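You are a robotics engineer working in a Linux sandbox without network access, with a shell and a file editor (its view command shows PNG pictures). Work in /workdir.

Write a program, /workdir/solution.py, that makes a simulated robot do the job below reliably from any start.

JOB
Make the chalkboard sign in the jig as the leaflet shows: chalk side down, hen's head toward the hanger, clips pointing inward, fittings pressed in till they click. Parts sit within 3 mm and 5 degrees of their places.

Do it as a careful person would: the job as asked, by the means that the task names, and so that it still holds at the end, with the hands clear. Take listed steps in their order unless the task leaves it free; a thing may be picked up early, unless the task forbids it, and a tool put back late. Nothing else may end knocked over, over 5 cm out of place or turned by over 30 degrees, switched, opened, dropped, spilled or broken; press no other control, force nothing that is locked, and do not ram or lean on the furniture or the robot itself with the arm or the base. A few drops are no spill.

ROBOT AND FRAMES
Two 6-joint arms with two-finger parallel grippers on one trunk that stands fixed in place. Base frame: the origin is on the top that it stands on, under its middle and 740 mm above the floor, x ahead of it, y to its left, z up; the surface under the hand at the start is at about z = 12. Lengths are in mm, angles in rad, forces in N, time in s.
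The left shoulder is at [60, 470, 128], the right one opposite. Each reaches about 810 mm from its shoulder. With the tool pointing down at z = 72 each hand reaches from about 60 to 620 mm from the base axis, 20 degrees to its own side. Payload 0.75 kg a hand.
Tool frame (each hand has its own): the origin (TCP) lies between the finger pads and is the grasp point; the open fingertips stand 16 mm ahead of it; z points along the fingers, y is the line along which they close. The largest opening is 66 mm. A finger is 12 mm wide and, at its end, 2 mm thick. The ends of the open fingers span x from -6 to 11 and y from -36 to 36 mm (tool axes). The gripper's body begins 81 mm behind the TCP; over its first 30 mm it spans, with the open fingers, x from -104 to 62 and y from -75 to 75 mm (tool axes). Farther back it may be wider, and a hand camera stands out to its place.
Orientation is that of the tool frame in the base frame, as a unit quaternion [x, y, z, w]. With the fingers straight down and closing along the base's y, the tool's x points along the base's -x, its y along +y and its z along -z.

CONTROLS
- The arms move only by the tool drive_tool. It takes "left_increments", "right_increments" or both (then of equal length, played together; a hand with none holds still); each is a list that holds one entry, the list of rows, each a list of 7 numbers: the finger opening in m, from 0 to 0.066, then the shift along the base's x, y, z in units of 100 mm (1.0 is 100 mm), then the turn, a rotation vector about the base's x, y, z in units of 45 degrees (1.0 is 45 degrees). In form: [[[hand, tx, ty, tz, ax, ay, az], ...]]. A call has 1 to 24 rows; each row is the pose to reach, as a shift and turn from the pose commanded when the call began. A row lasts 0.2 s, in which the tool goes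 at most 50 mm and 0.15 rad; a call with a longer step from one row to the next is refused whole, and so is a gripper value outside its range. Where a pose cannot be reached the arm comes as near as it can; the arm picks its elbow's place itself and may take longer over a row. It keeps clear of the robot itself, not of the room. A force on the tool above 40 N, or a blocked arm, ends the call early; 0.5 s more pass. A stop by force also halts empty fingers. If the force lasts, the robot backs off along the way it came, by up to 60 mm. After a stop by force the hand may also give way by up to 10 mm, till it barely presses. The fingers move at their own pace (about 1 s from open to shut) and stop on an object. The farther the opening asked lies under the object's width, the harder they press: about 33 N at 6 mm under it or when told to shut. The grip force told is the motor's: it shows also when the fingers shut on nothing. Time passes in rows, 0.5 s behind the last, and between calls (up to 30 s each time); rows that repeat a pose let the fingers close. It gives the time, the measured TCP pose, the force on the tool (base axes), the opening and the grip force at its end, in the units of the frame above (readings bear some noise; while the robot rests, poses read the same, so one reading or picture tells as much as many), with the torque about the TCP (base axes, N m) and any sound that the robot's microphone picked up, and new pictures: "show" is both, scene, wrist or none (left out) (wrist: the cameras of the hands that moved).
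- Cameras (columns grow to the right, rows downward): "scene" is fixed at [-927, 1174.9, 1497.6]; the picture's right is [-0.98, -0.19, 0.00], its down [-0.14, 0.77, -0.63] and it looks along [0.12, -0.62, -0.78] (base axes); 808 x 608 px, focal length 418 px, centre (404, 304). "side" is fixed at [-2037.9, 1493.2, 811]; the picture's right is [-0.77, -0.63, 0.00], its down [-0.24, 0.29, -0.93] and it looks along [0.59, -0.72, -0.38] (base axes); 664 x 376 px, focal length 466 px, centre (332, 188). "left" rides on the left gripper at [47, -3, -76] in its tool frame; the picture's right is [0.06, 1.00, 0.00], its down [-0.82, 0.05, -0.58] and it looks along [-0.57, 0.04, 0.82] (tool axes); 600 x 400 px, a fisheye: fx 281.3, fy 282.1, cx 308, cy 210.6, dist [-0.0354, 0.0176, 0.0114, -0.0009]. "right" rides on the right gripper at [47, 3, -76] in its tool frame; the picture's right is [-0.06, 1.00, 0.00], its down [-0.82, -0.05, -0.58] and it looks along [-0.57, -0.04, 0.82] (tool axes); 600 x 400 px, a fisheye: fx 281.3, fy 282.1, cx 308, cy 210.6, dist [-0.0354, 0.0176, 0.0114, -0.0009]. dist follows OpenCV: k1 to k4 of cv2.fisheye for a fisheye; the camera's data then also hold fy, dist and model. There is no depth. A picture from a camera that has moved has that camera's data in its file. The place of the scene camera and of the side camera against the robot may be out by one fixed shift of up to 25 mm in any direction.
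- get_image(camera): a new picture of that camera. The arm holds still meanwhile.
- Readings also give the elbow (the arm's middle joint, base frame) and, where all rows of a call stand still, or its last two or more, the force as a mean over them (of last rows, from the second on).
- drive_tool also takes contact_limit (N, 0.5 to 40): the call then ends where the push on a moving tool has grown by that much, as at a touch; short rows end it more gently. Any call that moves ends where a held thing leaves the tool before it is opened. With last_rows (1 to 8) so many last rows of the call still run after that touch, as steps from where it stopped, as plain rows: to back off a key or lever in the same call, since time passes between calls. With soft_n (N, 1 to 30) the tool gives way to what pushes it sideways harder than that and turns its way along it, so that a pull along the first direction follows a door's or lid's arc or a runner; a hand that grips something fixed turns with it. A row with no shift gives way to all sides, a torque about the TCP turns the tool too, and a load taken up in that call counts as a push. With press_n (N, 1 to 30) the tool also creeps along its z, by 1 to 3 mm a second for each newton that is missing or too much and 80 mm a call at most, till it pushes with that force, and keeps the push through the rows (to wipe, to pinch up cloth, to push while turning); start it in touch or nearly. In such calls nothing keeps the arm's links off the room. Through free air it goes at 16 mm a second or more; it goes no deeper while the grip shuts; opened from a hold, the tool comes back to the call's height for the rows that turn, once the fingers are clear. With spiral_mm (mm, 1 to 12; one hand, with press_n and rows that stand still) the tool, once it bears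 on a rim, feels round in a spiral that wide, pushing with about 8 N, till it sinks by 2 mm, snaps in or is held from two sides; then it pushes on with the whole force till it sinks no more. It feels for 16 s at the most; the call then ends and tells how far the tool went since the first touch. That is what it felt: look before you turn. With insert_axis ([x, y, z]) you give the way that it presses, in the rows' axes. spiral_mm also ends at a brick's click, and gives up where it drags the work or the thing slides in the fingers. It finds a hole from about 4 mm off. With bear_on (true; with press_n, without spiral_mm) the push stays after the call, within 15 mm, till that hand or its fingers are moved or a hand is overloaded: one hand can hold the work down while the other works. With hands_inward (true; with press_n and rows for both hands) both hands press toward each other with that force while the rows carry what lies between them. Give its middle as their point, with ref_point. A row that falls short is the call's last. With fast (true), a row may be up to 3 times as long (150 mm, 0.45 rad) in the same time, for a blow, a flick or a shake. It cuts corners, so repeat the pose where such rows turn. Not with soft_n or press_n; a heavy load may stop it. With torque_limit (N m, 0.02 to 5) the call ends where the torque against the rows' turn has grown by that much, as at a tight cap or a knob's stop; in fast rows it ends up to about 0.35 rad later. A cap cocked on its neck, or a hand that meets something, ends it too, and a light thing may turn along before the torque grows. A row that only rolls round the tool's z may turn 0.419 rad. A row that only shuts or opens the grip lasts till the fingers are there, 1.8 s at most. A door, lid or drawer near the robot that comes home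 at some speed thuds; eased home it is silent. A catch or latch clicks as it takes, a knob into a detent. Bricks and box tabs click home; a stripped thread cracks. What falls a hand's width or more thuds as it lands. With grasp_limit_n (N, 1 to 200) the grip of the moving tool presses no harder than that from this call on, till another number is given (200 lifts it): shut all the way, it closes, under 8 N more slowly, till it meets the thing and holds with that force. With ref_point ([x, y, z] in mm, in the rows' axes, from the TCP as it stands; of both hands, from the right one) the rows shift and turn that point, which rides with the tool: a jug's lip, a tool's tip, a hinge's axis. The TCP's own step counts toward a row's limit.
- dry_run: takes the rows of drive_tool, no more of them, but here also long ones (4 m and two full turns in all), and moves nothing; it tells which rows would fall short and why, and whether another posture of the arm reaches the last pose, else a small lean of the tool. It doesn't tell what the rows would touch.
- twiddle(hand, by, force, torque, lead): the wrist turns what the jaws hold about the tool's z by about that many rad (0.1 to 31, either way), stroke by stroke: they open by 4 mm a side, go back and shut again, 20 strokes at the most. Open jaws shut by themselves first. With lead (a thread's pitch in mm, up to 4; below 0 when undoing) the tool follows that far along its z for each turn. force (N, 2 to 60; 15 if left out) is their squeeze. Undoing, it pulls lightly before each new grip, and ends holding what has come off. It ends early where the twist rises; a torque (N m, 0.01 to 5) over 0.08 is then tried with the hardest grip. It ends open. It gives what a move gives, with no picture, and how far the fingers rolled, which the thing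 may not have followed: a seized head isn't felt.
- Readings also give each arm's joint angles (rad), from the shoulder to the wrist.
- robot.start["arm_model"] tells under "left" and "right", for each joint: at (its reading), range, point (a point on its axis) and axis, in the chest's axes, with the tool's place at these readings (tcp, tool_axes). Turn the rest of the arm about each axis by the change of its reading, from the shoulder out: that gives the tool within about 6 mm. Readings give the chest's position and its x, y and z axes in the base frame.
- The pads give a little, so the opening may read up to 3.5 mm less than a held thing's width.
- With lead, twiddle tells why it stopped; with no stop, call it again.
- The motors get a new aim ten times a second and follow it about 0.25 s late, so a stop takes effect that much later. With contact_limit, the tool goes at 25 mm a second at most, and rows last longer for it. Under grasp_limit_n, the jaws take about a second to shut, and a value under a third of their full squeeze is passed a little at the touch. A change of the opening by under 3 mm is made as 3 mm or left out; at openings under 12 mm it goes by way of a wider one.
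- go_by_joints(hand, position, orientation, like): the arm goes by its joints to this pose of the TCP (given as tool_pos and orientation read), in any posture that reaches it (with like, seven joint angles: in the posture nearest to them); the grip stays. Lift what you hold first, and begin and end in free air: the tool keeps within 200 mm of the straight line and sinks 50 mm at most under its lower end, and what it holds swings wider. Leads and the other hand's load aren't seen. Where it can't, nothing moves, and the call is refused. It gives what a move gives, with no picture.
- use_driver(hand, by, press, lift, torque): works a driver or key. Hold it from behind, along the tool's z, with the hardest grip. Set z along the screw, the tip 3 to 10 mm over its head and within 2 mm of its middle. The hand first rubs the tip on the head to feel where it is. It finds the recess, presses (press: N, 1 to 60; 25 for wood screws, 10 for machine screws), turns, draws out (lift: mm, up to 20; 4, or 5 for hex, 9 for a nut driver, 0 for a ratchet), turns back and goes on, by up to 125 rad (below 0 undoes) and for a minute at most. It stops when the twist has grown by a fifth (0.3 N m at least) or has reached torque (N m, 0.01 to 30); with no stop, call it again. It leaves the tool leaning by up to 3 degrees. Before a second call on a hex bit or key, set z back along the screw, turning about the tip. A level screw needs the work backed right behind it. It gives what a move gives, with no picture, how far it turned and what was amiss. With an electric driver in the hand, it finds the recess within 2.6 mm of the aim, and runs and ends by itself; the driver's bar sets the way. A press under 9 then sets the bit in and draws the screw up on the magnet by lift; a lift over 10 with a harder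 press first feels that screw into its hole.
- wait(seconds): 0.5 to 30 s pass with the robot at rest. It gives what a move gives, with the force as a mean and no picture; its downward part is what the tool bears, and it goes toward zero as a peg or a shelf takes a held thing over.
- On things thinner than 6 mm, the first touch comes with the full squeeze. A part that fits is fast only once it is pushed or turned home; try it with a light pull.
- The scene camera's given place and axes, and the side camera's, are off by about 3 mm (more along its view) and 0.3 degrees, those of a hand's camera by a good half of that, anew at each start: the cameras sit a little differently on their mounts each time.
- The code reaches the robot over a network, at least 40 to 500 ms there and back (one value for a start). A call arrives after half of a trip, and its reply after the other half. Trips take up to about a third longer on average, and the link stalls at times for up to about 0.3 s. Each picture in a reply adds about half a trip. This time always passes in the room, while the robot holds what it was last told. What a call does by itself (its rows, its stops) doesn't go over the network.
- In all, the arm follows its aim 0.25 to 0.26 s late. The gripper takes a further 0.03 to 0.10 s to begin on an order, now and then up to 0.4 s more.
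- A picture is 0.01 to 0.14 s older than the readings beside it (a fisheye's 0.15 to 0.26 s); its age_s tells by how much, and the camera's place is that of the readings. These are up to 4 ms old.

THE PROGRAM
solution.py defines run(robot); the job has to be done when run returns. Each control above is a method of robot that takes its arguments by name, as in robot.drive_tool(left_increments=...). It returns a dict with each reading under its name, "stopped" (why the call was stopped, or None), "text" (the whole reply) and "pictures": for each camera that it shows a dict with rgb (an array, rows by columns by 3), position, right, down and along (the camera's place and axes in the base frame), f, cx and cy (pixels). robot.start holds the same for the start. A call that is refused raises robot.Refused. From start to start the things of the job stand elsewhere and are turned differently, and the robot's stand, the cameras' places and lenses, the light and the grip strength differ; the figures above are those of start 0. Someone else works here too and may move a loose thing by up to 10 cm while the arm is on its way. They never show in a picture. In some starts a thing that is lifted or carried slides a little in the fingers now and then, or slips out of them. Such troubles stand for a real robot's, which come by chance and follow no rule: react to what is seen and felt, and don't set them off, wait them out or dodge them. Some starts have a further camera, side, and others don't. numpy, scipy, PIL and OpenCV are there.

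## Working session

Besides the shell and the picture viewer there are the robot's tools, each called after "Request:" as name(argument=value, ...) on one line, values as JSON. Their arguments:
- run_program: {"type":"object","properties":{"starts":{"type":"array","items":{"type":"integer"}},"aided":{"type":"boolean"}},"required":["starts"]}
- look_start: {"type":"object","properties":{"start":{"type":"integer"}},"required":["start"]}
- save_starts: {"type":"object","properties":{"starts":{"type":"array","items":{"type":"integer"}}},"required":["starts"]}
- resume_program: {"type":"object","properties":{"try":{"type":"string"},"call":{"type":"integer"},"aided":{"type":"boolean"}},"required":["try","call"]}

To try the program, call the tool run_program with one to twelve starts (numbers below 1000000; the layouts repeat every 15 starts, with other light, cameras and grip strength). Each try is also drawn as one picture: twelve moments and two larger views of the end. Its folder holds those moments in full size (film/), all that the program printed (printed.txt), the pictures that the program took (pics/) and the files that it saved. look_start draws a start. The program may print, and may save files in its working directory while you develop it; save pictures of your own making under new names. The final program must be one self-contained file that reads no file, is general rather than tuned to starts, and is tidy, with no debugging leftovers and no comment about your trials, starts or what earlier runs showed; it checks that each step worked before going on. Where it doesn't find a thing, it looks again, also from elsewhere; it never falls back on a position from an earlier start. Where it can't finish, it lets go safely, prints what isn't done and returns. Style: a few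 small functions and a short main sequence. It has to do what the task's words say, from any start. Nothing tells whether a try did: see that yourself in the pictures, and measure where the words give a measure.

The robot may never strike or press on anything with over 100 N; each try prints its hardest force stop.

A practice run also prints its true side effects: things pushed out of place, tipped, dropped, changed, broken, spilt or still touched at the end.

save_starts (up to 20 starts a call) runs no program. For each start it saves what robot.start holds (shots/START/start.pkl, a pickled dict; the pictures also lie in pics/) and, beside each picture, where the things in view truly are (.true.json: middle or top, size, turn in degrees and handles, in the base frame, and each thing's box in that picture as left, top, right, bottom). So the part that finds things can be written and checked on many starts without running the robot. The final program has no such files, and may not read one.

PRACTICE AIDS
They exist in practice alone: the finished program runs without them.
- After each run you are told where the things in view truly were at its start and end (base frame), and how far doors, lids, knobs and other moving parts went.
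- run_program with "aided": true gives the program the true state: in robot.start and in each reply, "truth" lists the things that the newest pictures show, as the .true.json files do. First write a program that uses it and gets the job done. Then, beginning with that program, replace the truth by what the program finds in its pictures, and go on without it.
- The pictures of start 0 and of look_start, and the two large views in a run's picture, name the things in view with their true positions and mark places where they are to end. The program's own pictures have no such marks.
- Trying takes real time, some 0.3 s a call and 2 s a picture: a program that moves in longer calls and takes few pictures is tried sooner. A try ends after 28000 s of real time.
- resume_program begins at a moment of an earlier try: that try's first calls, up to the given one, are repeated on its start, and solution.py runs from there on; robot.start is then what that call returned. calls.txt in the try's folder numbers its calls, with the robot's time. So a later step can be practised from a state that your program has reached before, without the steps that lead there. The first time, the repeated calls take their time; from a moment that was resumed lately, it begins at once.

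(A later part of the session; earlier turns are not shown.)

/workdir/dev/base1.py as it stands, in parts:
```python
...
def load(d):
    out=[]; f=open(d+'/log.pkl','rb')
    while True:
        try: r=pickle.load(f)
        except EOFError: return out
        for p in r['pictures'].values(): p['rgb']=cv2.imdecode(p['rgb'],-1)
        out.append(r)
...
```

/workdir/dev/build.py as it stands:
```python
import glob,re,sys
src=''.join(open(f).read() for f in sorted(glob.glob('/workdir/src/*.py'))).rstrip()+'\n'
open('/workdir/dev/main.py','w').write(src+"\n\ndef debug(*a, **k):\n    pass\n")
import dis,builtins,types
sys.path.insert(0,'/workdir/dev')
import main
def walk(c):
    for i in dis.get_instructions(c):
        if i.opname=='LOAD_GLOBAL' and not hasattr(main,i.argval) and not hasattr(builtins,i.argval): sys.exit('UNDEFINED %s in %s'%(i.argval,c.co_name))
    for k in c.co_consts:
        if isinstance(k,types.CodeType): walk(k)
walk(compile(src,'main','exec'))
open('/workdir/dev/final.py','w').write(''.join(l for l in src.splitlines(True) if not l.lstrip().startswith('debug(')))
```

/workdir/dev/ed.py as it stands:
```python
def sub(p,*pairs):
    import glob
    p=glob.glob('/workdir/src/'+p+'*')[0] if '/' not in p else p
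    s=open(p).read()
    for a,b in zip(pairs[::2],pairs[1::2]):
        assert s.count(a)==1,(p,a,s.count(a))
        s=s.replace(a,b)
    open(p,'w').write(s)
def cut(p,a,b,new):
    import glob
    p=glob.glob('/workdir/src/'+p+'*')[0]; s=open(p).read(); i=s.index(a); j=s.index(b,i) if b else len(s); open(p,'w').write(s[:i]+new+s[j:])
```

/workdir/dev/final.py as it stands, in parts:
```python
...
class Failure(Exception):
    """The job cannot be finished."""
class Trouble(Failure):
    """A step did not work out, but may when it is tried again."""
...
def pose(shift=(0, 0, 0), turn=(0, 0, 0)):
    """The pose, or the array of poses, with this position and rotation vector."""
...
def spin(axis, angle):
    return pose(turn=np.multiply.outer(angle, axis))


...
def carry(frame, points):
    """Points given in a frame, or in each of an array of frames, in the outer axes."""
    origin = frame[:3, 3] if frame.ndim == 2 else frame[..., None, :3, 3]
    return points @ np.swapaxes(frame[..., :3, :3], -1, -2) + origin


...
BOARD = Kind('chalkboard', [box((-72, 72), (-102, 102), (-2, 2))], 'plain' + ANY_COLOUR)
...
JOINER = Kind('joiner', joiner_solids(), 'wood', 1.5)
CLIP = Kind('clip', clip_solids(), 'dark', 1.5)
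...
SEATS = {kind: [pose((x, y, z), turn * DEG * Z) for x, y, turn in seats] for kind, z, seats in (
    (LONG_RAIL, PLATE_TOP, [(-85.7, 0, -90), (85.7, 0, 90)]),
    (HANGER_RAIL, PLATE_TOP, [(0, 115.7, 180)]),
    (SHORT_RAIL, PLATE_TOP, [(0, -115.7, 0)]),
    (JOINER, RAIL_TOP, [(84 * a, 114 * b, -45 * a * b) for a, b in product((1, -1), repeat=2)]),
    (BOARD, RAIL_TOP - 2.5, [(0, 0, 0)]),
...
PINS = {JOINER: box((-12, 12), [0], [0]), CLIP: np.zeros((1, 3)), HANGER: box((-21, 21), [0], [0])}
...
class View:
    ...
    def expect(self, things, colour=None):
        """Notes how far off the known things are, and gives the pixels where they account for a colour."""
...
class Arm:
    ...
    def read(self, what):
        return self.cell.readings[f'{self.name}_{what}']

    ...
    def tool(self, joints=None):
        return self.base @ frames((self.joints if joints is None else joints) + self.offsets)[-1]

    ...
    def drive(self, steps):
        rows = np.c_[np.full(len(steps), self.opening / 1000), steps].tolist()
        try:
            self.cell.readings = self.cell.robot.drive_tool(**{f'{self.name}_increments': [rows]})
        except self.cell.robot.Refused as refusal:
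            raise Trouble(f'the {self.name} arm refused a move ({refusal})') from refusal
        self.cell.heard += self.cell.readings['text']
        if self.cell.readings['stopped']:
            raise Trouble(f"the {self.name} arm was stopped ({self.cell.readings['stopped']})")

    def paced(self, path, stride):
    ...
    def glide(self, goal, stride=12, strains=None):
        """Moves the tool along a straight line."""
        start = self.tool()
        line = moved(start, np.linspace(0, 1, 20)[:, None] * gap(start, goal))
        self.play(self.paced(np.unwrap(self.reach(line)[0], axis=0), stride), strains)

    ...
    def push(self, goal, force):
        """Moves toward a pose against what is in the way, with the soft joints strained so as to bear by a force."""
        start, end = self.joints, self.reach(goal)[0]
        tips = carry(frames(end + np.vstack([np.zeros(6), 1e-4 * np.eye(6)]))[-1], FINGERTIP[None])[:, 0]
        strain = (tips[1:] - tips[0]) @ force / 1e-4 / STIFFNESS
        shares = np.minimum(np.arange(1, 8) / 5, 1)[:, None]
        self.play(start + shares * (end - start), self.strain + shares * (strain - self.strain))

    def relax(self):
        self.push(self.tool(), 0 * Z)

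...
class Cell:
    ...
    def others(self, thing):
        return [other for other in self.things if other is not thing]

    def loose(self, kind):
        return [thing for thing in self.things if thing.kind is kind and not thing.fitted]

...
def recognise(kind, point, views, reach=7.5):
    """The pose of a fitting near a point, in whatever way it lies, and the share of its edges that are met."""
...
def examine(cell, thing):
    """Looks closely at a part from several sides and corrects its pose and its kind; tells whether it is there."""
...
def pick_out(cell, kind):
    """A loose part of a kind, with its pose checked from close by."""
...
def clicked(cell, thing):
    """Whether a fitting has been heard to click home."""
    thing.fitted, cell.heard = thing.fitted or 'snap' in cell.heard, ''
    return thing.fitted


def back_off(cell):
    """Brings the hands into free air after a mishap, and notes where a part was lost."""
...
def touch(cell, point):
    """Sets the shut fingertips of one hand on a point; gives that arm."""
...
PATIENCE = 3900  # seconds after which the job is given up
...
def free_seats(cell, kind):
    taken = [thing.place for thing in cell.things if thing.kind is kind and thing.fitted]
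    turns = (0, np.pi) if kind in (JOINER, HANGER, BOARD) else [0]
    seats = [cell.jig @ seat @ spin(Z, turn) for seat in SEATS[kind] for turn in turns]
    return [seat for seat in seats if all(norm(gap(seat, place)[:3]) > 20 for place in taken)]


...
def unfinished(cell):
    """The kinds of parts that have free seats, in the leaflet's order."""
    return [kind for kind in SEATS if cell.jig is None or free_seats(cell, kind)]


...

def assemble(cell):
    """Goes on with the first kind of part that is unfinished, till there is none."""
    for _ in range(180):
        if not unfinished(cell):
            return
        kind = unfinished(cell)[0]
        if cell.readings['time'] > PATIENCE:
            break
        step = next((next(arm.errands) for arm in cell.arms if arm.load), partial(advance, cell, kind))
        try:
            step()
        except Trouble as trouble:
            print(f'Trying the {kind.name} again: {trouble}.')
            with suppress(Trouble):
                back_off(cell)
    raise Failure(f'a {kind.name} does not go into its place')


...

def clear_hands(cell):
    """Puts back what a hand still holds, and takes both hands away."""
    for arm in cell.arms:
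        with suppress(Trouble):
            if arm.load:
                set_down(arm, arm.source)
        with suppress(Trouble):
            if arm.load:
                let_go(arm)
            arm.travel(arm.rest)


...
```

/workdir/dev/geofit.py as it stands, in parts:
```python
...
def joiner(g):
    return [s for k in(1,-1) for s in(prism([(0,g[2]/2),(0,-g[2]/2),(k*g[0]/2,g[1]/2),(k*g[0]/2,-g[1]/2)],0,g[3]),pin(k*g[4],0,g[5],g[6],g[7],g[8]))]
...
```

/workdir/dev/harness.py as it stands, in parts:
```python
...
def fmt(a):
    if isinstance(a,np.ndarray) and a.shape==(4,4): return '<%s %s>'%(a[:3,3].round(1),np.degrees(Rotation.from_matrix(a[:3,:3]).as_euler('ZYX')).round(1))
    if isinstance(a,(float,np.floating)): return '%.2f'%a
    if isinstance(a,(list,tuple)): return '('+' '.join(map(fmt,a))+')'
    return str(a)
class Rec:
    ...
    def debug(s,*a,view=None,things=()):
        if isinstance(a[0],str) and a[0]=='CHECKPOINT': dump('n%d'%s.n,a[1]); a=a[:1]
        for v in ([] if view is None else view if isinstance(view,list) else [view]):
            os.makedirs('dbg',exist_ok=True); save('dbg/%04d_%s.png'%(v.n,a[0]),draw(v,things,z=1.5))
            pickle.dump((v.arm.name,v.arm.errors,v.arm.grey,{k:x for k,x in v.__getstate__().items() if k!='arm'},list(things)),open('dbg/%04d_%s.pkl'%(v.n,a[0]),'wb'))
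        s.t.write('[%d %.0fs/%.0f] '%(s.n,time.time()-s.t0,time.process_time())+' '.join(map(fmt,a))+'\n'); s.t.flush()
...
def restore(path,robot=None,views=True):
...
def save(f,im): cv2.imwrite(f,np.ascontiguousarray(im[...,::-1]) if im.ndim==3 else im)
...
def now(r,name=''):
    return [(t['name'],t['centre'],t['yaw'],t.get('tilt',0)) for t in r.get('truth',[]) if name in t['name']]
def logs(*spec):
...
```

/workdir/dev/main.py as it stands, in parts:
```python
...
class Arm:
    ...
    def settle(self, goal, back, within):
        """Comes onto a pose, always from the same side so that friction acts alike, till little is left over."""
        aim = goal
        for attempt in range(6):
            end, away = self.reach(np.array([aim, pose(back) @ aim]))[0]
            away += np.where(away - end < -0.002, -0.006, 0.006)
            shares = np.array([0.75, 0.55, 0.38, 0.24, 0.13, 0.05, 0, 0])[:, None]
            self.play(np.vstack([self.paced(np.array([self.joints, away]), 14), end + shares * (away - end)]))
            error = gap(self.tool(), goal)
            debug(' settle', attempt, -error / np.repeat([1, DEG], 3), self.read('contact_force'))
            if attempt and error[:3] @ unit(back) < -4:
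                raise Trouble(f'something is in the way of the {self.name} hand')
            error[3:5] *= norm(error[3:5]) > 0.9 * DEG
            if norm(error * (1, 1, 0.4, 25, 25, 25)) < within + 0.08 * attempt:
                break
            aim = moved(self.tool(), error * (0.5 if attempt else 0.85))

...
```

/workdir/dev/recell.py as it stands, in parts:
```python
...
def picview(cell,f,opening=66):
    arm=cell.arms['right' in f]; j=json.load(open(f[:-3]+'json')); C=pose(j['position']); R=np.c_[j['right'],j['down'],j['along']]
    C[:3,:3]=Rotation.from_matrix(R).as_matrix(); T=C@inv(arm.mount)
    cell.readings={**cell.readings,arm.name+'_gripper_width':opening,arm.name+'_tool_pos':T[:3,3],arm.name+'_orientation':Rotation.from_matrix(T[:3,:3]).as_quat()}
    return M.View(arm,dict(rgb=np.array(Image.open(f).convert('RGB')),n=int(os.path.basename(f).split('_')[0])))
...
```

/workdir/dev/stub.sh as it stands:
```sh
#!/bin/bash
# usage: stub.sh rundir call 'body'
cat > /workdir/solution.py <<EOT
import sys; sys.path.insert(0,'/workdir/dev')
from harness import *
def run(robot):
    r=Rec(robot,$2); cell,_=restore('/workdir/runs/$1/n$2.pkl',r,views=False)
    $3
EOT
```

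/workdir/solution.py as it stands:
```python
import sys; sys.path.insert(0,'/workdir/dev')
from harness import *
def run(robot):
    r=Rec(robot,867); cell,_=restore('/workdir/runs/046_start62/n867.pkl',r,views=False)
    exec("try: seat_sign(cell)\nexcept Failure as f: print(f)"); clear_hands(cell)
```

Request:
resume_program(try="046_start62", call=867, aided=true)

```text
start 62: the program ran to its end; ended at 2256 s after 20 calls; force stops 0; side effects: none; picture: runs/048_start62/film.png
truly, at the start (base frame, mm): long rail middle [248.0, 367.0, 11.0], turned -88.0 degrees; short rail middle [78.0, 216.0, 11.0], turned 138.0 degrees; long rail middle [344.0, 341.0, 11.0], turned -80.0 degrees; hanger rail middle [593.0, 361.0, 11.0], turned 3.0 degrees; hen chalkboard middle [475.0, -285.0, 78.0], turned -90.0 degrees; bow tie joiner middle [409.0, -146.0, 9.0], turned 127.0 degrees; bow tie joiner middle [322.0, -424.0, 11.0], turned 140.0 degrees; bow tie joiner middle [195.0, -282.0, 11.0], turned 35.0 degrees; retaining clip middle [282.0, -136.0, 7.0], turned -65.0 degrees; retaining clip middle [184.0, -44.0, 7.0], turned 42.0 degrees; retaining clip middle [241.0, -449.0, 16.0], turned 3.0 degrees; picture hanger middle [484.0, -150.0, 11.0], turned -132.0 degrees; leaflet middle [619.0, 59.0, 133.0], turned -88.0 degrees; orange pumpkin slat middle [305.0, -513.0, 78.0], turned 0.0 degrees; cream pumpkin slat middle [305.0, -554.0, 78.0], turned 0.0 degrees; orange pumpkin slat middle [305.0, -595.0, 78.0], turned 0.0 degrees
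truly, at the end (base frame, mm): long rail middle [436.0, 30.0, 23.0], turned 90.0 degrees; short rail middle [351.0, -86.0, 23.0], turned 0.0 degrees; long rail middle [264.0, 30.0, 23.0], turned -90.0 degrees; hanger rail middle [350.0, 146.0, 23.0], turned 180.0 degrees; hen chalkboard middle [351.0, 29.0, 32.0], turned -90.0 degrees; bow tie joiner middle [266.0, -84.0, 36.0], turned 90.0 degrees; bow tie joiner middle [434.0, 144.0, 35.0], turned -90.0 degrees; bow tie joiner middle [435.0, -84.0, 35.0], turned -1.0 degrees; bow tie joiner middle [266.0, 144.0, 35.0], turned -180.0 degrees; retaining clip middle [426.0, -22.0, 36.0], turned 90.0 degrees; retaining clip middle [274.0, -22.0, 36.0], turned -90.0 degrees; retaining clip middle [274.0, 82.0, 36.0], turned -90.0 degrees; retaining clip middle [426.0, 82.0, 36.0], turned 89.0 degrees; picture hanger middle [350.0, 151.0, 35.0], turned 0.0 degrees; orange pumpkin slat middle [305.0, -513.0, 78.0], turned 0.0 degrees; cream pumpkin slat middle [305.0, -554.0, 78.0], turned 0.0 degrees
```

```bash
cd /workdir && cp /tmp/final_A.py solution.py && cut -c1-230 runs/048_start62/dbg.txt; cat runs/048_start62/printed.txt; diff /tmp/final_A.py dev/final.py
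```

```text
[871 19s/6] examine chalkboard <[352.   32.7  36.5] [ 0.7  0.9 -2.1]> 0.70 [ 0.49 -0.52  5.02 -2.1   0.91  0.32]
[871 19s/6] sign [-1.    0.62 -8.67] [-0.07  0.74 -2.82] [-0.98  0.15 -7.22] [-0.05  0.27 -1.37]
[875 39s/7]  settle 0 [ 0.38 -0.69  2.43  0.41 -0.09 -0.19] (0.30 0.70 3.30)
[876 43s/7]  approach [ 1.19 -0.94  0.25  0.51 -0.03 -0.21] (1.90 2.70 8.20)
[877 48s/7] NOTE heard: pop
[877 48s/7] pushed <[309.9 -46.2  48. ] [-120.5    0.2  179.9]> (0.70 0.30 15.60)
[885 76s/9] examine chalkboard <[352.1  33.1  31. ] [ 0.5  0.2 -0. ]> 0.78 [ 0.09  0.38 -5.53  2.08 -0.74 -0.19]
[885 76s/9] sign [-0.77  0.23  0.35] [-0.41  0.24  0.41] [-0.77  0.03  0.61] [-0.41  0.04  0.67]
1751a1752,1775
> def seat_sign(cell):
>     """Checks by the board that the sign still lies flat in the jig, and presses home a corner that has ridden up."""
>     board = next(thing for thing in cell.things if thing.kind is BOARD)
>     seats = cell.jig @ SEATS[BOARD][0] @ spin(Z, np.array([0, np.pi]))
>     seat, corners = min(seats, key=partial(misfit, board)), box((-45, 45), (-80, 80), [2])
>     for force in 8, 12, 16, 16, 20, 20:
>         try:
>             if not examine(cell, board):
>                 raise Trouble('the chalkboard cannot be made out')
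>             errors = carry(seat, corners) - carry(board.place, corners)
>             if errors[:, 2].min() > -2:
>                 return
>             highest = errors[:, 2].argmin()
>             arm = touch(cell, carry(board.place, corners[highest]))
>             arm.push(pose(errors[highest]) @ arm.tool(), -force * Z)
>             arm.relax()
>             arm.glide(pose(30 * Z) @ arm.tool(), 6)
>         except Trouble as trouble:
>             print(f'Checking the sign again: {trouble}.')
>             with suppress(Trouble):
>                 back_off(cell)
>     raise Failure('the sign is not seen to lie flat in the jig')
> 
> 
1768a1793
>         seat_sign(cell)
1770c1795,1796
<         print(f"Not finished: {failure}. Still to be fitted: {', '.join(kind.name for kind in unfinished(cell))}.")
---
>         missing = ', '.join(kind.name for kind in unfinished(cell)) or 'nothing'
>         print(f'Not finished: {failure}. Still to be fitted: {missing}.')
```

```bash
cd /workdir && grep -h -o "heard: .*" runs/*/dbg.txt | cut -c1-40 | sort | uniq -c | sort -rn | head; grep -n "heard:.*pop" runs/*/dbg.txt | cut -c1-140 | head -20; python3 - <<'EOF'
import sys; sys.path.insert(0,'/workdir/dev')
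from harness import *
for r in logs(('048_start62',9999)):
    t=now(r,'joiner')
    if t and r['call'][0]=='get_image': print(r['n'],t, now(r,'short rail'))
EOF
```

```text
    277 heard: snap
      3 heard: pop
      1 heard: thud | stopped in row 14 (left ha
      1 heard: thud | stopped in row 13 (right h
runs/044_start42/dbg.txt:149:[275 1571s/117] NOTE heard: pop
runs/044_start54/dbg.txt:390:[573 2697s/213] NOTE heard: pop
runs/048_start62/dbg.txt:5:[877 48s/7] NOTE heard: pop
869 [('bow tie joiner', [262.0, -83.0, 45.0], 89.0, 3), ('bow tie joiner', [434.0, 144.0, 35.0], -90.0, 2), ('bow tie joiner', [434.0, -84.0, 42.0], -1.0, 4), ('bow tie joiner', [266.0, 144.0, 36.0], -180.0, 2)] [('short rail', [350.0, -86.0, 27.0], 0.0, 4)]
871 [('bow tie joiner', [262.0, -83.0, 45.0], 89.0, 3), ('bow tie joiner', [434.0, 144.0, 35.0], -90.0, 2), ('bow tie joiner', [266.0, 144.0, 36.0], -180.0, 2)] [('short rail', [350.0, -86.0, 27.0], 0.0, 4)]
882 [('bow tie joiner', [266.0, -84.0, 36.0], 90.0, 0), ('bow tie joiner', [434.0, 144.0, 35.0], -90.0, 0), ('bow tie joiner', [435.0, -84.0, 35.0], -1.0, 0), ('bow tie joiner', [266.0, 144.0, 35.0], -180.0, 0)] [('short rail', [351.0, -86.0, 23.0], 0.0, 0)]
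885 [('bow tie joiner', [266.0, -84.0, 36.0], 90.0, 0), ('bow tie joiner', [434.0, 144.0, 35.0], -90.0, 0), ('bow tie joiner', [435.0, -84.0, 35.0], -1.0, 0), ('bow tie joiner', [266.0, 144.0, 35.0], -180.0, 0)] [('short rail', [351.0, -86.0, 23.0], 0.0, 0)]
```

```bash
cd /workdir && grep -v settle runs/044_start42/dbg.txt | grep -B12 -A12 "heard: pop" | cut -c1-170; echo ======; grep -v settle runs/044_start54/dbg.txt | grep -B12 -A14 "heard: pop" | cut -c1-170; for s in 42 54; do grep heard runs/044_start$s/dbg.txt | cut -c1-60 | tr '\n' ';'; echo; done
```

```text
[260 1520s/116] hold [ 0.18  0.07  0.21  0.01 -0.03  0.14] 0.71 12.20
[260 1520s/116] holes [-0.25  2.25] [-0.75  1.  ] [1.41 1.02] pitch 24.56
[265 1540s/116]  approach [ 0.18  0.3   0.48 -0.03 -0.42 -0.25] (0.70 2.80 3.30)
[265 1540s/116] fed True [ 0.    0.   -2.89] [ 0.26  0.27  4.52 -0.03 -0.42 -0.25] (0.70 2.80 3.30)
[266 1542s/116] squared (3.30 13.00 -2.30)
[269 1551s/116] hold [ 0.18  0.05  0.19 -0.   -0.02  0.2 ] 0.73 12.20
[269 1551s/116] holes [-0.25  0.5 ] [-0.25  1.  ] [0.95 0.95] pitch 23.65
[272 1562s/117]  approach [ 0.41 -0.02  0.48  0.16 -0.12 -0.16] (0.00 2.10 3.60)
[272 1562s/117] fed True [0.   0.   0.86] [ 0.43  0.01  4.48  0.16 -0.12 -0.16] (0.00 2.10 3.60)
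[273 1565s/117] press 8 [-0.22  0.77  0.47  0.41 -0.41  0.42] (-0.60 -0.20 14.40) 12.20
[274 1567s/117] NOTE heard: snap
[274 1567s/117] press 17 [-0.23  0.57 -0.03  0.73 -0.32  0.33] (0.50 -0.60 22.70) 12.20
[275 1571s/117] NOTE heard: pop
[277 1575s/117] CHECKPOINT
[282 1592s/119] examine joiner <[ 424.4 -340.2    8.9] [74.9  0.   0. ]> 0.76 [  0.03   0.5   -0.34  -0.66   2.76 179.71]
[282 1592s/119] misfit 267.28 -25.12
[282 1593s/120] plan joiner 2.65 1.70 2 6 1 38 0.39 lean (25.00 25.00) [0. 0. 0.] <[433.7 -81.4  34. ] [45.2  0.   0. ]>
[284 1601s/120] take [ 0.44 -0.11 -0.02 -0.01 -0.05 -0.08] 0.81
[287 1608s/120]  approach [-0.01 -0.31 -1.06 -0.46  0.06 -0.12] (-4.30 -2.70 2.90)
[288 1610s/120] gripped 38 36.80 31.50 [-0.54 -0.04  0.86  0.37  0.07  0.1 ]
[289 1613s/120] CHECKPOINT
[291 1623s/121] hold [ 1.11  0.01 -0.29  0.05  0.57 -0.43] 0.68 36.80
[291 1624s/121] holes [0. 1.] [0.   1.25] [1.16 0.82] pitch 24.18
[296 1641s/121]  approach [ 1.19  0.17  4.51  0.3  -0.08 -0.29] (-0.60 1.30 7.90)
[297 1643s/121]  approach [ 1.25  0.52  4.28  0.02 -0.47  0.14] (1.20 6.50 13.80)
======
[558 2637s/213] take [-1.54  0.46 -0.18 -0.    0.01 -0.71] 0.55
[561 2645s/213]  approach [ 0.48 -0.42  0.98  0.22 -0.31 -0.03] (4.10 -9.10 -4.10)
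[562 2646s/213]  approach [-0.92  0.55 -0.03  0.23 -0.32 -0.02] (3.50 -8.10 -4.10)
[563 2648s/213] gripped 14 12.90 29.00 [ 1.42 -0.64  0.33 -0.08  0.28  0.07]
[564 2652s/213] CHECKPOINT
[566 2665s/213] hold [ 0.64  0.09 -0.09  0.02  0.46  0.06] 0.47 12.90
[566 2665s/213] holes [ 0. -1.] [1.02] pitch 0.00
[569 2678s/213]  approach [-0.65  0.06  0.16 -0.11  0.23  0.02] (-0.40 -0.40 2.60)
[569 2678s/213] fed True [0. 0. 0.] [-0.7   0.04  4.12 -0.11  0.23  0.02] (-0.40 -0.40 2.60)
[570 2683s/213] press 8 [-1.23 -1.01  1.27 -0.31 -0.02 -0.4 ] (3.10 -4.60 13.50) 12.90
[571 2688s/213] NOTE heard: snap
[571 2688s/213] press 17 [-1.32 -0.95  0.89 -0.56 -0.03 -0.36] (2.70 -5.60 22.80) 12.90
[573 2697s/213] NOTE heard: pop
[574 2699s/213] CHECKPOINT
[580 2725s/215] examine clip <[ 275.5 -131.9    6.5] [  80.1   90.  -117.4]> 0.48 [ 0.63  0.93  0.38 -4.93  4.79 -1.91]
[580 2725s/215] misfit 135.99 -15.78
[580 2733s/222] plan clip 6.30 2.92 101 3 1 23 1.20 lean (10.00 10.00) [0. 0. 0.] <[ 132. -148.    7.] [60. 90.  0.]>
[583 2751s/223] take [-0.24 -0.59 -0.03 -0.01  0.    0.8 ] 0.41
[585 2757s/223]  approach [-0.62 -0.78  0.47  0.09 -0.29 -0.34] (0.40 0.80 3.20)
[586 2759s/223] gripped 23 22.00 28.80 [ 1.01  0.66 -0.29 -0.15  0.18  0.44]
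[587 2762s/223] CHECKPOINT
[590 2781s/223] hold [ 0.35 -0.13  0.17  0.35 -0.5  -0.32] 0.64 22.00
[592 2790s/223]  approach [-0.25  0.23  0.38 -0.13  0.12  0.05] (-0.80 0.10 6.50)
[595 2799s/223] CHECKPOINT
[600 2819s/225] examine clip <[ 132.  -147.8    5.9] [ 38.4  90.  -21.8]> 0.66 [ 0.13 -0.1  -0.31 -0.07  0.08  0.37]
[600 2819s/225] misfit 212.59 -16.33
[600 2820s/225] plan clip 4.00 1.80 1 3 0 16 1.69 lean (45.00 45.00) [0. 0. 0.] <[266.7  81.9  34. ] [-90.2   0.    0. ]>
[274 1567s/117] NOTE heard: snap;[275 1571s/117] NOTE heard: pop;[305 1670s/122] NOTE heard: snap;[347 1799s/128] NOTE heard: snap;[397 1997s/150] NOTE heard: snap;[475 2418s/188] NOTE heard: snap;[525 2610s/200] NOTE heard: snap;[569 2831s/220] NOTE heard: snap;[620 3049s/245] NOTE heard: snap;[658 3235s/250] NOTE heard: snap;
[249 1423s/114] NOTE heard: snap;[288 1567s/118] NOTE heard: snap;[340 1744s/142] NOTE heard: snap;[377 1857s/146] NOTE heard: snap;[571 2688s/213] NOTE heard: snap;[573 2697s/213] NOTE heard: pop;[626 2906s/227] NOTE heard: snap;[699 3200s/259] NOTE heard: snap;[748 3443s/283] NOTE heard: snap;[772 3599s/299] NOTE heard: snap;
```

```bash
cd /workdir && cat > /tmp/e2.py <<'EOF'
import sys; sys.path.insert(0,'/workdir/dev')
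from ed import *
sub('e_', '''        self.cell.heard += self.cell.readings['text']
''', '''        self.cell.heard += self.cell.readings['text']
        if 'pop' in self.cell.readings['text']:
            self.cell.pops.append(self.tool()[:3, 3])
''', '''self.robot, self.readings, self.heard = robot, robot.start, \'\'''', '''self.robot, self.readings, self.heard, self.pops = robot, robot.start, '', []''')
sub('i_', '''def draw_out(cell, thing):''', '''def bear_down(cell, point, shift, force):
    """Presses a point down with the fingertips; tells whether something clicked."""
    cell.heard = ''
    arm = touch(cell, point)
    arm.push(pose(shift) @ arm.tool(), -force * Z)
    debug('pushed', arm.tool(), arm.read('contact_force'))
    arm.relax()
    arm.glide(pose(30 * Z) @ arm.tool(), 6)
    heard, cell.heard = cell.heard, ''
    return 'snap' in heard


def draw_out(cell, thing):''')
sub('j_', '''def lay_board(arm, entry):''', '''def press_again(cell):
    """Wherever a fitting was heard to pop loose, presses the nearest ones till one of them clicks and stays in."""
    tops = [carry(thing.place, thing.kind.shape.points[:, 2].max() * Z)
            for thing in cell.things if thing.kind in PINS and thing.fitted]
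    for _ in range(4):
        if not cell.pops:
            return
        where = cell.pops.pop()
        for top in sorted(tops, key=lambda top: norm(top - where))[:3]:
            if bear_down(cell, top, -Z, 22):
                break
    if cell.pops:
        print('Not finished: a fitting keeps popping loose.')
        cell.pops.clear()


def lay_board(arm, entry):''',
'''    seats, thing = free_seats(cell, kind), pick_out(cell, kind)
''', '''    press_again(cell)
    seats, thing = free_seats(cell, kind), pick_out(cell, kind)
''',
'''        try:
            if not examine(cell, board):''', '''        try:
            press_again(cell)
            if not examine(cell, board):''',
'''            arm = touch(cell, carry(board.place, corners[highest]))
            arm.push(pose(errors[highest]) @ arm.tool(), -force * Z)
            debug('pushed', arm.tool(), arm.read('contact_force'))
            arm.relax()
            arm.glide(pose(30 * Z) @ arm.tool(), 6)
''', '''            bear_down(cell, carry(board.place, corners[highest]), errors[highest], force)
''')
EOF
python3 /tmp/e2.py && python3 dev/build.py && dev/stub.sh 046_start62 867 'cell.pops=[]; exec("try: seat_sign(cell)\nexcept Failure as f: print(f)"); clear_hands(cell)' && python3 -c "import solution" && diff /tmp/final_A.py dev/final.py | grep -c '^[<>]' && awk 'length>120' dev/final.py; python3 - <<'EOF'
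import sys; sys.path.insert(0,'/workdir/dev')
from harness import *
print({l for r in logs(('044_start42',9999),('044_start45',9999),('044_start53',600)) for l in r['text'].split('\n') if 'pop' in l})
EOF
```

```text
58
{'heard: pop'}
```

Request:
resume_program(try="046_start62", call=867, aided=true)

```text
start 62: the program ran to its end; ended at 2307 s after 47 calls; force stops 0; side effects: none; picture: runs/049_start62/film.png
truly, at the start (base frame, mm): long rail middle [248.0, 367.0, 11.0], turned -88.0 degrees; short rail middle [78.0, 216.0, 11.0], turned 138.0 degrees; long rail middle [344.0, 341.0, 11.0], turned -80.0 degrees; hanger rail middle [593.0, 361.0, 11.0], turned 3.0 degrees; hen chalkboard middle [475.0, -285.0, 78.0], turned -90.0 degrees; bow tie joiner middle [409.0, -146.0, 9.0], turned 127.0 degrees; bow tie joiner middle [322.0, -424.0, 11.0], turned 140.0 degrees; bow tie joiner middle [195.0, -282.0, 11.0], turned 35.0 degrees; retaining clip middle [282.0, -136.0, 7.0], turned -65.0 degrees; retaining clip middle [184.0, -44.0, 7.0], turned 42.0 degrees; retaining clip middle [241.0, -449.0, 16.0], turned 3.0 degrees; picture hanger middle [484.0, -150.0, 11.0], turned -132.0 degrees; leaflet middle [619.0, 59.0, 133.0], turned -88.0 degrees; orange pumpkin slat middle [305.0, -513.0, 78.0], turned 0.0 degrees; cream pumpkin slat middle [305.0, -554.0, 78.0], turned 0.0 degrees; orange pumpkin slat middle [305.0, -595.0, 78.0], turned 0.0 degrees
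truly, at the end (base frame, mm): long rail middle [436.0, 30.0, 23.0], turned 90.0 degrees; short rail middle [350.0, -86.0, 23.0], turned 0.0 degrees; long rail middle [264.0, 31.0, 23.0], turned -90.0 degrees; hanger rail middle [350.0, 146.0, 23.0], turned 180.0 degrees; hen chalkboard middle [350.0, 30.0, 32.0], turned -90.0 degrees; bow tie joiner middle [270.0, -80.0, 40.0], turned 97.0 degrees; bow tie joiner middle [434.0, 144.0, 35.0], turned -90.0 degrees; bow tie joiner middle [434.0, -84.0, 35.0], turned -1.0 degrees; bow tie joiner middle [266.0, 144.0, 35.0], turned -180.0 degrees; retaining clip middle [426.0, -22.0, 36.0], turned 90.0 degrees; retaining clip middle [274.0, -21.0, 36.0], turned -90.0 degrees; retaining clip middle [274.0, 83.0, 36.0], turned -90.0 degrees; retaining clip middle [426.0, 82.0, 36.0], turned 89.0 degrees; picture hanger middle [350.0, 151.0, 35.0], turned 0.0 degrees; orange pumpkin slat middle [305.0, -513.0, 78.0], turned 0.0 degrees; cream pumpkin slat middle [305.0, -554.0, 78.0], turned 0.0 degrees
```

```bash
cd /workdir && cp /tmp/final_A.py solution.py && cut -c1-200 runs/049_start62/dbg.txt; cat runs/049_start62/printed.txt; python3 - <<'EOF'
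import sys; sys.path.insert(0,'/workdir/dev')
from harness import *
for r in logs(('049_start62',9999)):
    t=[x for x in now(r,'joiner') if x[1][0]<300 and x[1][1]<0]
    if t: print(r['n'],r['call'][0],t)
EOF
```

```text
[871 18s/4] examine chalkboard <[352.   31.8  36.5] [ 0.9  0.9 -1.8]> 0.77 [ 0.53 -1.43  4.99 -1.84  0.88  0.51]
[871 18s/4] sign [-1.3   1.7  -8.25] [ 0.17  1.8  -3.14] [-1.28  0.92 -6.84] [ 0.19  1.02 -1.74]
[875 38s/5]  settle 0 [ 1.19 -1.21  2.13 -0.02  0.19 -0.19] (0.60 0.70 3.20)
[876 41s/5]  settle 1 [-0.83 -0.33 -0.76  0.1  -0.   -0.1 ] (0.40 -0.40 3.30)
[877 44s/5]  approach [-0.63 -0.26  1.24 -0.   -0.07 -0.11] (1.40 1.00 4.10)
[878 47s/5]  approach [ 0.17  0.04  0.85  0.15 -0.11 -0.21] (-0.10 0.00 6.20)
[879 52s/5] NOTE heard: pop
[879 52s/5] pushed <[309.1 -46.5  47.9] [-120.2   -0.1 -179.9]> (-3.10 -6.50 12.40)
[884 67s/5]  settle 0 [-0.2  -1.59 -0.44  0.31 -0.06 -0.34] (-0.50 1.80 3.90)
[885 70s/5]  settle 1 [ 0.39  0.61 -0.14  0.25  0.03  0.08] (-0.70 -1.00 3.10)
[886 73s/5]  approach [ 0.8  -0.73  1.06  0.25  0.03  0.22] (0.00 -0.90 5.20)
[887 75s/5]  approach [ 0.9  -0.73  1.06  0.25  0.03  0.16] (-0.60 -0.50 6.50)
[888 81s/5] pushed <[270.1 -17.5  61.8] [-119.8    0.4  180. ]> (4.50 10.10 28.90)
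[893 93s/6]  settle 0 [ 0.26 -0.37  1.17  0.27 -0.28  0.03] (-0.60 -1.30 3.20)
[894 96s/6]  approach [ 1.27  0.69  3.69  0.64 -0.47  0.11] (-0.50 0.60 9.10)
[895 98s/6]  approach [ 2.57  1.79  3.62  1.12 -0.84  0.01] (2.20 2.80 15.30)
[896 102s/6] pushed <[268.4 -80.4  59.6] [-119.7    0.6  180. ]> (-4.70 -6.10 26.50)
[901 117s/6]  settle 0 [-2.3   1.96  2.18  0.21 -0.22  0.25] (0.40 1.20 2.80)
[902 120s/6]  settle 1 [ 1.03  0.16 -1.22  0.3  -0.02 -0.24] (0.50 1.00 4.10)
[903 122s/7]  approach [ 1.63 -1.27  2.47 -0.01 -0.2  -0.2 ] (1.00 1.50 10.10)
[904 124s/7]  approach [ 1.73 -1.08  2.38  0.15 -0.26 -0.14] (-2.30 -2.00 9.80)
[905 128s/7] pushed <[435.5 -19.9  62.7] [-119.3   17.  -175.1]> (7.40 9.80 29.10)
[912 150s/9] examine chalkboard <[351.   34.1  30.4] [ 0.6 -0.1  0.1]> 0.88 [-1.    2.3  -6.09  1.91 -0.97 -0.27]
[912 150s/9] sign [ 0.14 -0.69  1.27] [ 0.81 -0.68  1.08] [ 0.15 -1.06  1.12] [ 0.82 -1.06  0.93]
868 drive_tool [('bow tie joiner', [262.0, -83.0, 45.0], 89.0, 3)]
869 get_image [('bow tie joiner', [262.0, -83.0, 45.0], 89.0, 3)]
870 drive_tool [('bow tie joiner', [262.0, -83.0, 45.0], 89.0, 3)]
871 get_image [('bow tie joiner', [262.0, -83.0, 45.0], 89.0, 3)]
872 drive_tool [('bow tie joiner', [262.0, -83.0, 45.0], 89.0, 3)]
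873 drive_tool [('bow tie joiner', [262.0, -83.0, 45.0], 89.0, 3)]
874 drive_tool [('bow tie joiner', [262.0, -83.0, 45.0], 89.0, 3)]
875 drive_tool [('bow tie joiner', [262.0, -83.0, 45.0], 89.0, 3)]
876 drive_tool [('bow tie joiner', [262.0, -83.0, 45.0], 89.0, 3)]
877 drive_tool [('bow tie joiner', [263.0, -83.0, 45.0], 89.0, 2)]
878 drive_tool [('bow tie joiner', [263.0, -84.0, 45.0], 89.0, 2)]
879 drive_tool [('bow tie joiner', [270.0, -80.0, 41.0], 99.0, 44)]
880 drive_tool [('bow tie joiner', [270.0, -80.0, 40.0], 98.0, 42)]
881 drive_tool [('bow tie joiner', [269.0, -81.0, 40.0], 97.0, 40)]
882 drive_tool [('bow tie joiner', [269.0, -81.0, 40.0], 97.0, 40)]
883 drive_tool [('bow tie joiner', [269.0, -81.0, 40.0], 97.0, 40)]
884 drive_tool [('bow tie joiner', [269.0, -81.0, 40.0], 97.0, 40)]
885 drive_tool [('bow tie joiner', [269.0, -81.0, 40.0], 97.0, 40)]
886 drive_tool [('bow tie joiner', [270.0, -81.0, 40.0], 98.0, 42)]
887 drive_tool [('bow tie joiner', [270.0, -81.0, 40.0], 98.0, 42)]
888 drive_tool [('bow tie joiner', [270.0, -81.0, 40.0], 97.0, 42)]
889 drive_tool [('bow tie joiner', [270.0, -81.0, 40.0], 97.0, 41)]
890 drive_tool [('bow tie joiner', [270.0, -81.0, 40.0], 97.0, 41)]
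891 drive_tool [('bow tie joiner', [270.0, -81.0, 40.0], 97.0, 41)]
892 drive_tool [('bow tie joiner', [270.0, -81.0, 40.0], 97.0, 41)]
893 drive_tool [('bow tie joiner', [270.0, -81.0, 40.0], 97.0, 41)]
894 drive_tool [('bow tie joiner', [271.0, -79.0, 41.0], 107.0, 58)]
895 drive_tool [('bow tie joiner', [272.0, -78.0, 42.0], 112.0, 65)]
896 drive_tool [('bow tie joiner', [271.0, -79.0, 40.0], 102.0, 47)]
897 drive_tool [('bow tie joiner', [271.0, -79.0, 40.0], 100.0, 46)]
898 drive_tool [('bow tie joiner', [271.0, -79.0, 40.0], 100.0, 45)]
899 drive_tool [('bow tie joiner', [271.0, -79.0, 40.0], 100.0, 45)]
900 drive_tool [('bow tie joiner', [271.0, -79.0, 40.0], 100.0, 45)]
901 drive_tool [('bow tie joiner', [271.0, -79.0, 40.0], 100.0, 45)]
902 drive_tool [('bow tie joiner', [271.0, -79.0, 40.0], 100.0, 45)]
903 drive_tool [('bow tie joiner', [271.0, -79.0, 40.0], 100.0, 45)]
904 drive_tool [('bow tie joiner', [271.0, -79.0, 40.0], 100.0, 45)]
905 drive_tool [('bow tie joiner', [270.0, -80.0, 40.0], 98.0, 41)]
906 drive_tool [('bow tie joiner', [270.0, -80.0, 40.0], 97.0, 41)]
907 drive_tool [('bow tie joiner', [270.0, -80.0, 40.0], 97.0, 41)]
908 drive_tool [('bow tie joiner', [270.0, -80.0, 40.0], 97.0, 41)]
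909 drive_tool [('bow tie joiner', [270.0, -80.0, 40.0], 97.0, 41)]
910 get_image [('bow tie joiner', [270.0, -80.0, 40.0], 97.0, 41)]
911 drive_tool [('bow tie joiner', [270.0, -80.0, 40.0], 97.0, 41)]
912 get_image [('bow tie joiner', [270.0, -80.0, 40.0], 97.0, 41)]
913 drive_tool [('bow tie joiner', [270.0, -80.0, 40.0], 97.0, 41)]
914 drive_tool [('bow tie joiner', [270.0, -80.0, 40.0], 97.0, 41)]
```

```bash
cd /workdir && cat > /tmp/e3.py <<'EOF'
import sys; sys.path.insert(0,'/workdir/dev')
from ed import *
cut('j_', 'def press_again(cell):', 'def lay_board(arm, entry):', '''def press_again(cell):
    """Where something was heard to pop, presses the nearest fittings till one clicks or is seen to have come out."""
    where = cell.pops.pop()
    fittings = [thing for thing in cell.things if thing.kind in PINS and thing.fitted]
    for thing in sorted(fittings, key=lambda thing: norm(thing.middle - where))[:3]:
        print(f'Pressing a {thing.kind.name} again, as it may have popped loose.')
        middle, top = thing.middle, carry(thing.place, thing.kind.shape.points[:, 2].max() * Z)
        with suppress(Trouble):
            if bear_down(cell, top, -Z, 22):
                return
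        if examine(cell, thing) and norm(thing.middle - middle) > 4.5:
            thing.fitted = False
            return


''')
sub('j_', '''    press_again(cell)
    seats, thing = free_seats''', '''    seats, thing = free_seats''')
cut('j_', 'def assemble(cell):', 'def clear_hands(cell):', '''def next_step(cell):
    """The name of what has to be seen to next, and the step that does so."""
    for arm in cell.arms:
        if arm.load:
            return arm.load.kind.name, next(arm.errands)
    if cell.pops:
        return 'fitting', partial(press_again, cell)
    kind = unfinished(cell)[0]
    return kind.name, partial(advance, cell, kind)


@contextmanager
def recovering(cell, name):
    """Gets the hands free after a step that did not work out, so that it can be tried again."""
    try:
        yield
    except Trouble as trouble:
        print(f'Trying the {name} again: {trouble}.')
        debug('TROUBLE', trouble)
        with suppress(Trouble):
            back_off(cell)


def assemble(cell):
    """Goes on step by step till every part is fitted and none has popped loose."""
    for _ in range(180):
        if not unfinished(cell) and not cell.pops:
            return
        name, step = next_step(cell)
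        if cell.readings['time'] > PATIENCE:
            break
        with recovering(cell, name):
            step()
        debug('CHECKPOINT', cell)
    raise Failure(f'a {name} does not go into its place')


def seat_sign(cell):
    """Checks by the board that the sign lies flat in the jig, and presses a corner that rides up home by its joiner."""
    board = next(thing for thing in cell.things if thing.kind is BOARD)
    seat = min(cell.jig @ SEATS[BOARD][0] @ spin(Z, np.array([0, np.pi])), key=partial(misfit, board))
    corners = np.array([carry(cell.jig @ place, 11 * Z) for place in SEATS[JOINER]])
    for force in 12, 16, 20, 20:
        with recovering(cell, 'sign'):
            if not examine(cell, board):
                raise Trouble('the chalkboard cannot be made out')
            errors = carry(board.place @ inv(seat), corners) - corners
            debug('sign', *errors)
            highest = errors[:, 2].argmax()
            if errors[highest, 2] < 2.5:
                return
            bear_down(cell, corners[highest] + errors[highest], -errors[highest], force)
        assemble(cell)
    raise Failure('the sign is not seen to lie flat in the jig')


''')
EOF
python3 /tmp/e3.py && python3 dev/build.py && dev/stub.sh 046_start62 867 'cell.pops=[]; exec("try: seat_sign(cell)\nexcept Failure as f: print(f)"); clear_hands(cell)' && python3 -c "import solution" && awk 'length>120' dev/final.py; python3 -m pyflakes dev/final.py 2>&1 | head; cat > /tmp/t.py <<'EOF'
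import sys; sys.path.insert(0,'/workdir/dev')
from recell import *
d='/workdir/runs/046_start62'; cell,_=restore(d+'/n867.pkl')
for names,kind,at in ((('788_left','790_left'),JOINER,(266,144)),(('744_right','746_right'),CLIP,(274,-22)),(('844_right','846_right'),JOINER,(434,-84)),(('730_right','796_left'),JOINER,(266,-84)),(('788_left','792_left'),CLIP,(426,82))):
    t=min((t for t in cell.things if t.kind is kind),key=lambda t:norm(t.middle[:2]-at))
    vs=[picview(cell,f'{d}/pics/{n}.png') for n in names]
    for v in vs: v.expect(cell.others(t))
    p,s=recognise(kind,t.middle,vs); print(names,kind.name,fmt(p),round(s,2),'moved',round(norm(carry(p,kind.shape.middle)-t.middle),1))
EOF
python3 /tmp/t.py
```

```text
python3.13: No module named pyflakes
('788_left', '790_left') joiner <[266.6 147.2  34.7] [-134.9    0.4   -2.5]> 0.75 moved 0.9
('744_right', '746_right') clip <[267.9 -18.7  33.1] [-89.7  -1.1   1.2]> 0.45 moved 1.0
('844_right', '846_right') joiner <[436.5 -79.8  41.1] [44.9  1.8 -3.4]> 0.7 moved 7.1
('730_right', '796_left') joiner <[268.1 -82.1  37.6] [-41.4 -16.6 -22.3]> 0.49 moved 3.6
('788_left', '792_left') clip <[435.9  85.3  33.6] [90.2 -1.2  2.7]> 0.57 moved 0.8
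```

Request:
resume_program(try="046_start62", call=867, aided=true)

```text
start 62: the program ran to its end; ended at 2323 s after 56 calls; force stops 2, the hardest at 42 N; side effects: none; picture: runs/050_start62/film.png
truly, at the start (base frame, mm): long rail middle [248.0, 367.0, 11.0], turned -88.0 degrees; short rail middle [78.0, 216.0, 11.0], turned 138.0 degrees; long rail middle [344.0, 341.0, 11.0], turned -80.0 degrees; hanger rail middle [593.0, 361.0, 11.0], turned 3.0 degrees; hen chalkboard middle [475.0, -285.0, 78.0], turned -90.0 degrees; bow tie joiner middle [409.0, -146.0, 9.0], turned 127.0 degrees; bow tie joiner middle [322.0, -424.0, 11.0], turned 140.0 degrees; bow tie joiner middle [195.0, -282.0, 11.0], turned 35.0 degrees; retaining clip middle [282.0, -136.0, 7.0], turned -65.0 degrees; retaining clip middle [184.0, -44.0, 7.0], turned 42.0 degrees; retaining clip middle [241.0, -449.0, 16.0], turned 3.0 degrees; picture hanger middle [484.0, -150.0, 11.0], turned -132.0 degrees; leaflet middle [619.0, 59.0, 133.0], turned -88.0 degrees; orange pumpkin slat middle [305.0, -513.0, 78.0], turned 0.0 degrees; cream pumpkin slat middle [305.0, -554.0, 78.0], turned 0.0 degrees; orange pumpkin slat middle [305.0, -595.0, 78.0], turned 0.0 degrees
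truly, at the end (base frame, mm): long rail middle [437.0, 30.0, 27.0], turned 90.0 degrees; short rail middle [351.0, -86.0, 27.0], turned 0.0 degrees; long rail middle [263.0, 31.0, 29.0], turned -90.0 degrees; hanger rail middle [350.0, 146.0, 24.0], turned 180.0 degrees; hen chalkboard middle [351.0, 29.0, 37.0], turned -89.0 degrees; bow tie joiner middle [264.0, -83.0, 45.0], turned 89.0 degrees; bow tie joiner middle [434.0, 144.0, 35.0], turned -90.0 degrees; bow tie joiner middle [434.0, -84.0, 42.0], turned -1.0 degrees; bow tie joiner middle [266.0, 145.0, 36.0], turned 180.0 degrees; retaining clip middle [427.0, -22.0, 41.0], turned 90.0 degrees; retaining clip middle [273.0, -21.0, 43.0], turned -90.0 degrees; retaining clip middle [273.0, 83.0, 40.0], turned -91.0 degrees; retaining clip middle [426.0, 82.0, 38.0], turned 89.0 degrees; picture hanger middle [350.0, 151.0, 36.0], turned 0.0 degrees; orange pumpkin slat middle [305.0, -513.0, 78.0], turned 0.0 degrees; cream pumpkin slat middle [305.0, -554.0, 78.0], turned 0.0 degrees
Trying the sign again: the right arm was stopped (stopped in row 7 (right hand): the force on the tool passed its limit at 42 N (the readings are from after the stop); the commanded pose is now the measured one).
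Trying the sign again: the right arm was stopped (stopped in row 7 (right hand): the force on the tool passed its limit at 42 N (the readings are from after the stop); the commanded pose is now the measured one).
the sign is not seen to lie flat in the jig
```

```bash
cd /workdir && cp /tmp/final_A.py solution.py && grep -v settle runs/050_start62/dbg.txt | cut -c1-160; rm -f v/a.png; ls runs/050_start62/pics | grep png | tr '\n' ' '; python3 - <<'EOF'
from PIL import Image
d='/workdir/runs/046_start62/pics/'
L=[(d+'897_right.png',(200,170,380,270)),(d+'885_right.png',(440,60,600,220)),(d+'796_left.png',(150,250,330,380)),(d+'852_right.png',(0,100,200,260)),(d+'846_right.png',(100,200,280,340)),(d+'744_right.png',(320,180,480,320))]
M=Image.new('RGB',(1500,800))
for i,(f,b) in enumerate(L):
    im=Image.open(f).convert('RGB').crop(b); s=min(500/im.width,400/im.height); M.paste(im.resize((int(im.width*s),int(im.height*s)),Image.BICUBIC).point(lambda v:255*(v/255)**.7),((i%3)*500,(i//3)*400))
M.save('/workdir/v/a.png')
EOF
```

```text
[871 15s/2] examine chalkboard <[351.6  32.4  36.3] [ 0.8  0.7 -2.1]> 0.82 [ 0.05 -0.89  4.79 -2.09  0.73  0.46]
[871 15s/2] sign [-0.73  0.17 -0.45] [1.15 0.34 7.82] [-0.7  -1.13  1.75] [ 1.18 -0.97 10.02]
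[877 35s/2]  approach [ 0.21  0.08  1.16  0.5  -0.01 -0.39] (-3.00 -3.90 5.30)
[878 37s/2]  approach [ 0.2   0.08  1.16  0.4  -0.07 -0.24] (-3.40 -4.40 5.80)
[879 41s/2] pushed <[271.2 -79.   69.5] [-120.1    0.6 -179.9]> (0.80 -2.40 33.00)
[887 65s/4] examine chalkboard <[352.2  33.1  36. ] [ 0.8  1.2 -2. ]> 0.75 [ 0.63  0.7  -0.3   0.11  0.42  0.04]
[887 65s/4] sign [-0.12  0.91 -1.13] [1.97 1.07 6.67] [-0.07 -0.52  2.3 ] [ 2.02 -0.36 10.11]
[892 79s/4]  approach [ 0.18  0.77  0.97  0.27 -0.16 -0.02] (0.90 1.80 8.40)
[893 81s/4]  approach [ 0.38  0.87  0.87  0.36 -0.25 -0.02] (0.40 0.40 11.00)
[894 85s/4] pushed <[270.9 -83.7  69.4] [ 89.9  -0.9 179.2]> (0.90 -1.40 36.70)
[901 105s/5] examine chalkboard <[351.3  32.9  35.3] [ 1.   0.8 -2. ]> 0.86 [-0.89 -0.21 -0.67  0.   -0.39  0.19]
[901 105s/5] sign [-1.46  0.97 -1.24] [1.35 1.14 6.58] [-1.42 -1.02  1.07] [ 1.39 -0.85  8.89]
[906 118s/5]  approach [ 1.52 -0.24  2.01  0.58 -0.56  0.02] (-0.60 2.00 11.00)
[907 121s/6]  approach [ 1.71 -0.24  2.01  0.52 -0.65 -0.08] (0.30 -0.90 12.90)
[908 125s/6] NOTE stopped in row 7 (right hand): the force on the tool passed its limit at 42 N (the readings are from after the stop); the commanded pose is no
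[908 125s/6] TROUBLE the right arm was stopped (stopped in row 7 (right hand): the force on the tool passed its limit at 42 N (the readings are from after the s
[914 139s/7] examine chalkboard <[352.   32.8  35.8] [ 0.8  0.8 -2.4]> 0.77 [ 0.65 -0.03  0.45 -0.41  0.01 -0.23]
[914 139s/7] sign [-0.34  0.67 -1.64] [1.54 0.88 7.8 ] [-0.31 -0.62  0.73] [ 1.57 -0.41 10.17]
[918 151s/7]  approach [-0.17 -0.98  1.21  0.28 -0.38  0.02] (0.30 0.90 5.50)
[919 153s/7]  approach [ 0.13 -0.98  1.01  0.28 -0.39  0.02] (-0.10 1.30 7.80)
[920 158s/7] NOTE stopped in row 7 (right hand): the force on the tool passed its limit at 42 N (the readings are from after the stop); the commanded pose is no
[920 158s/7] TROUBLE the right arm was stopped (stopped in row 7 (right hand): the force on the tool passed its limit at 42 N (the readings are from after the s
938_left.png 940_left.png 953_right.png 956_right.png 968_right.png 970_right.png 981_right.png 983_right.png 
```

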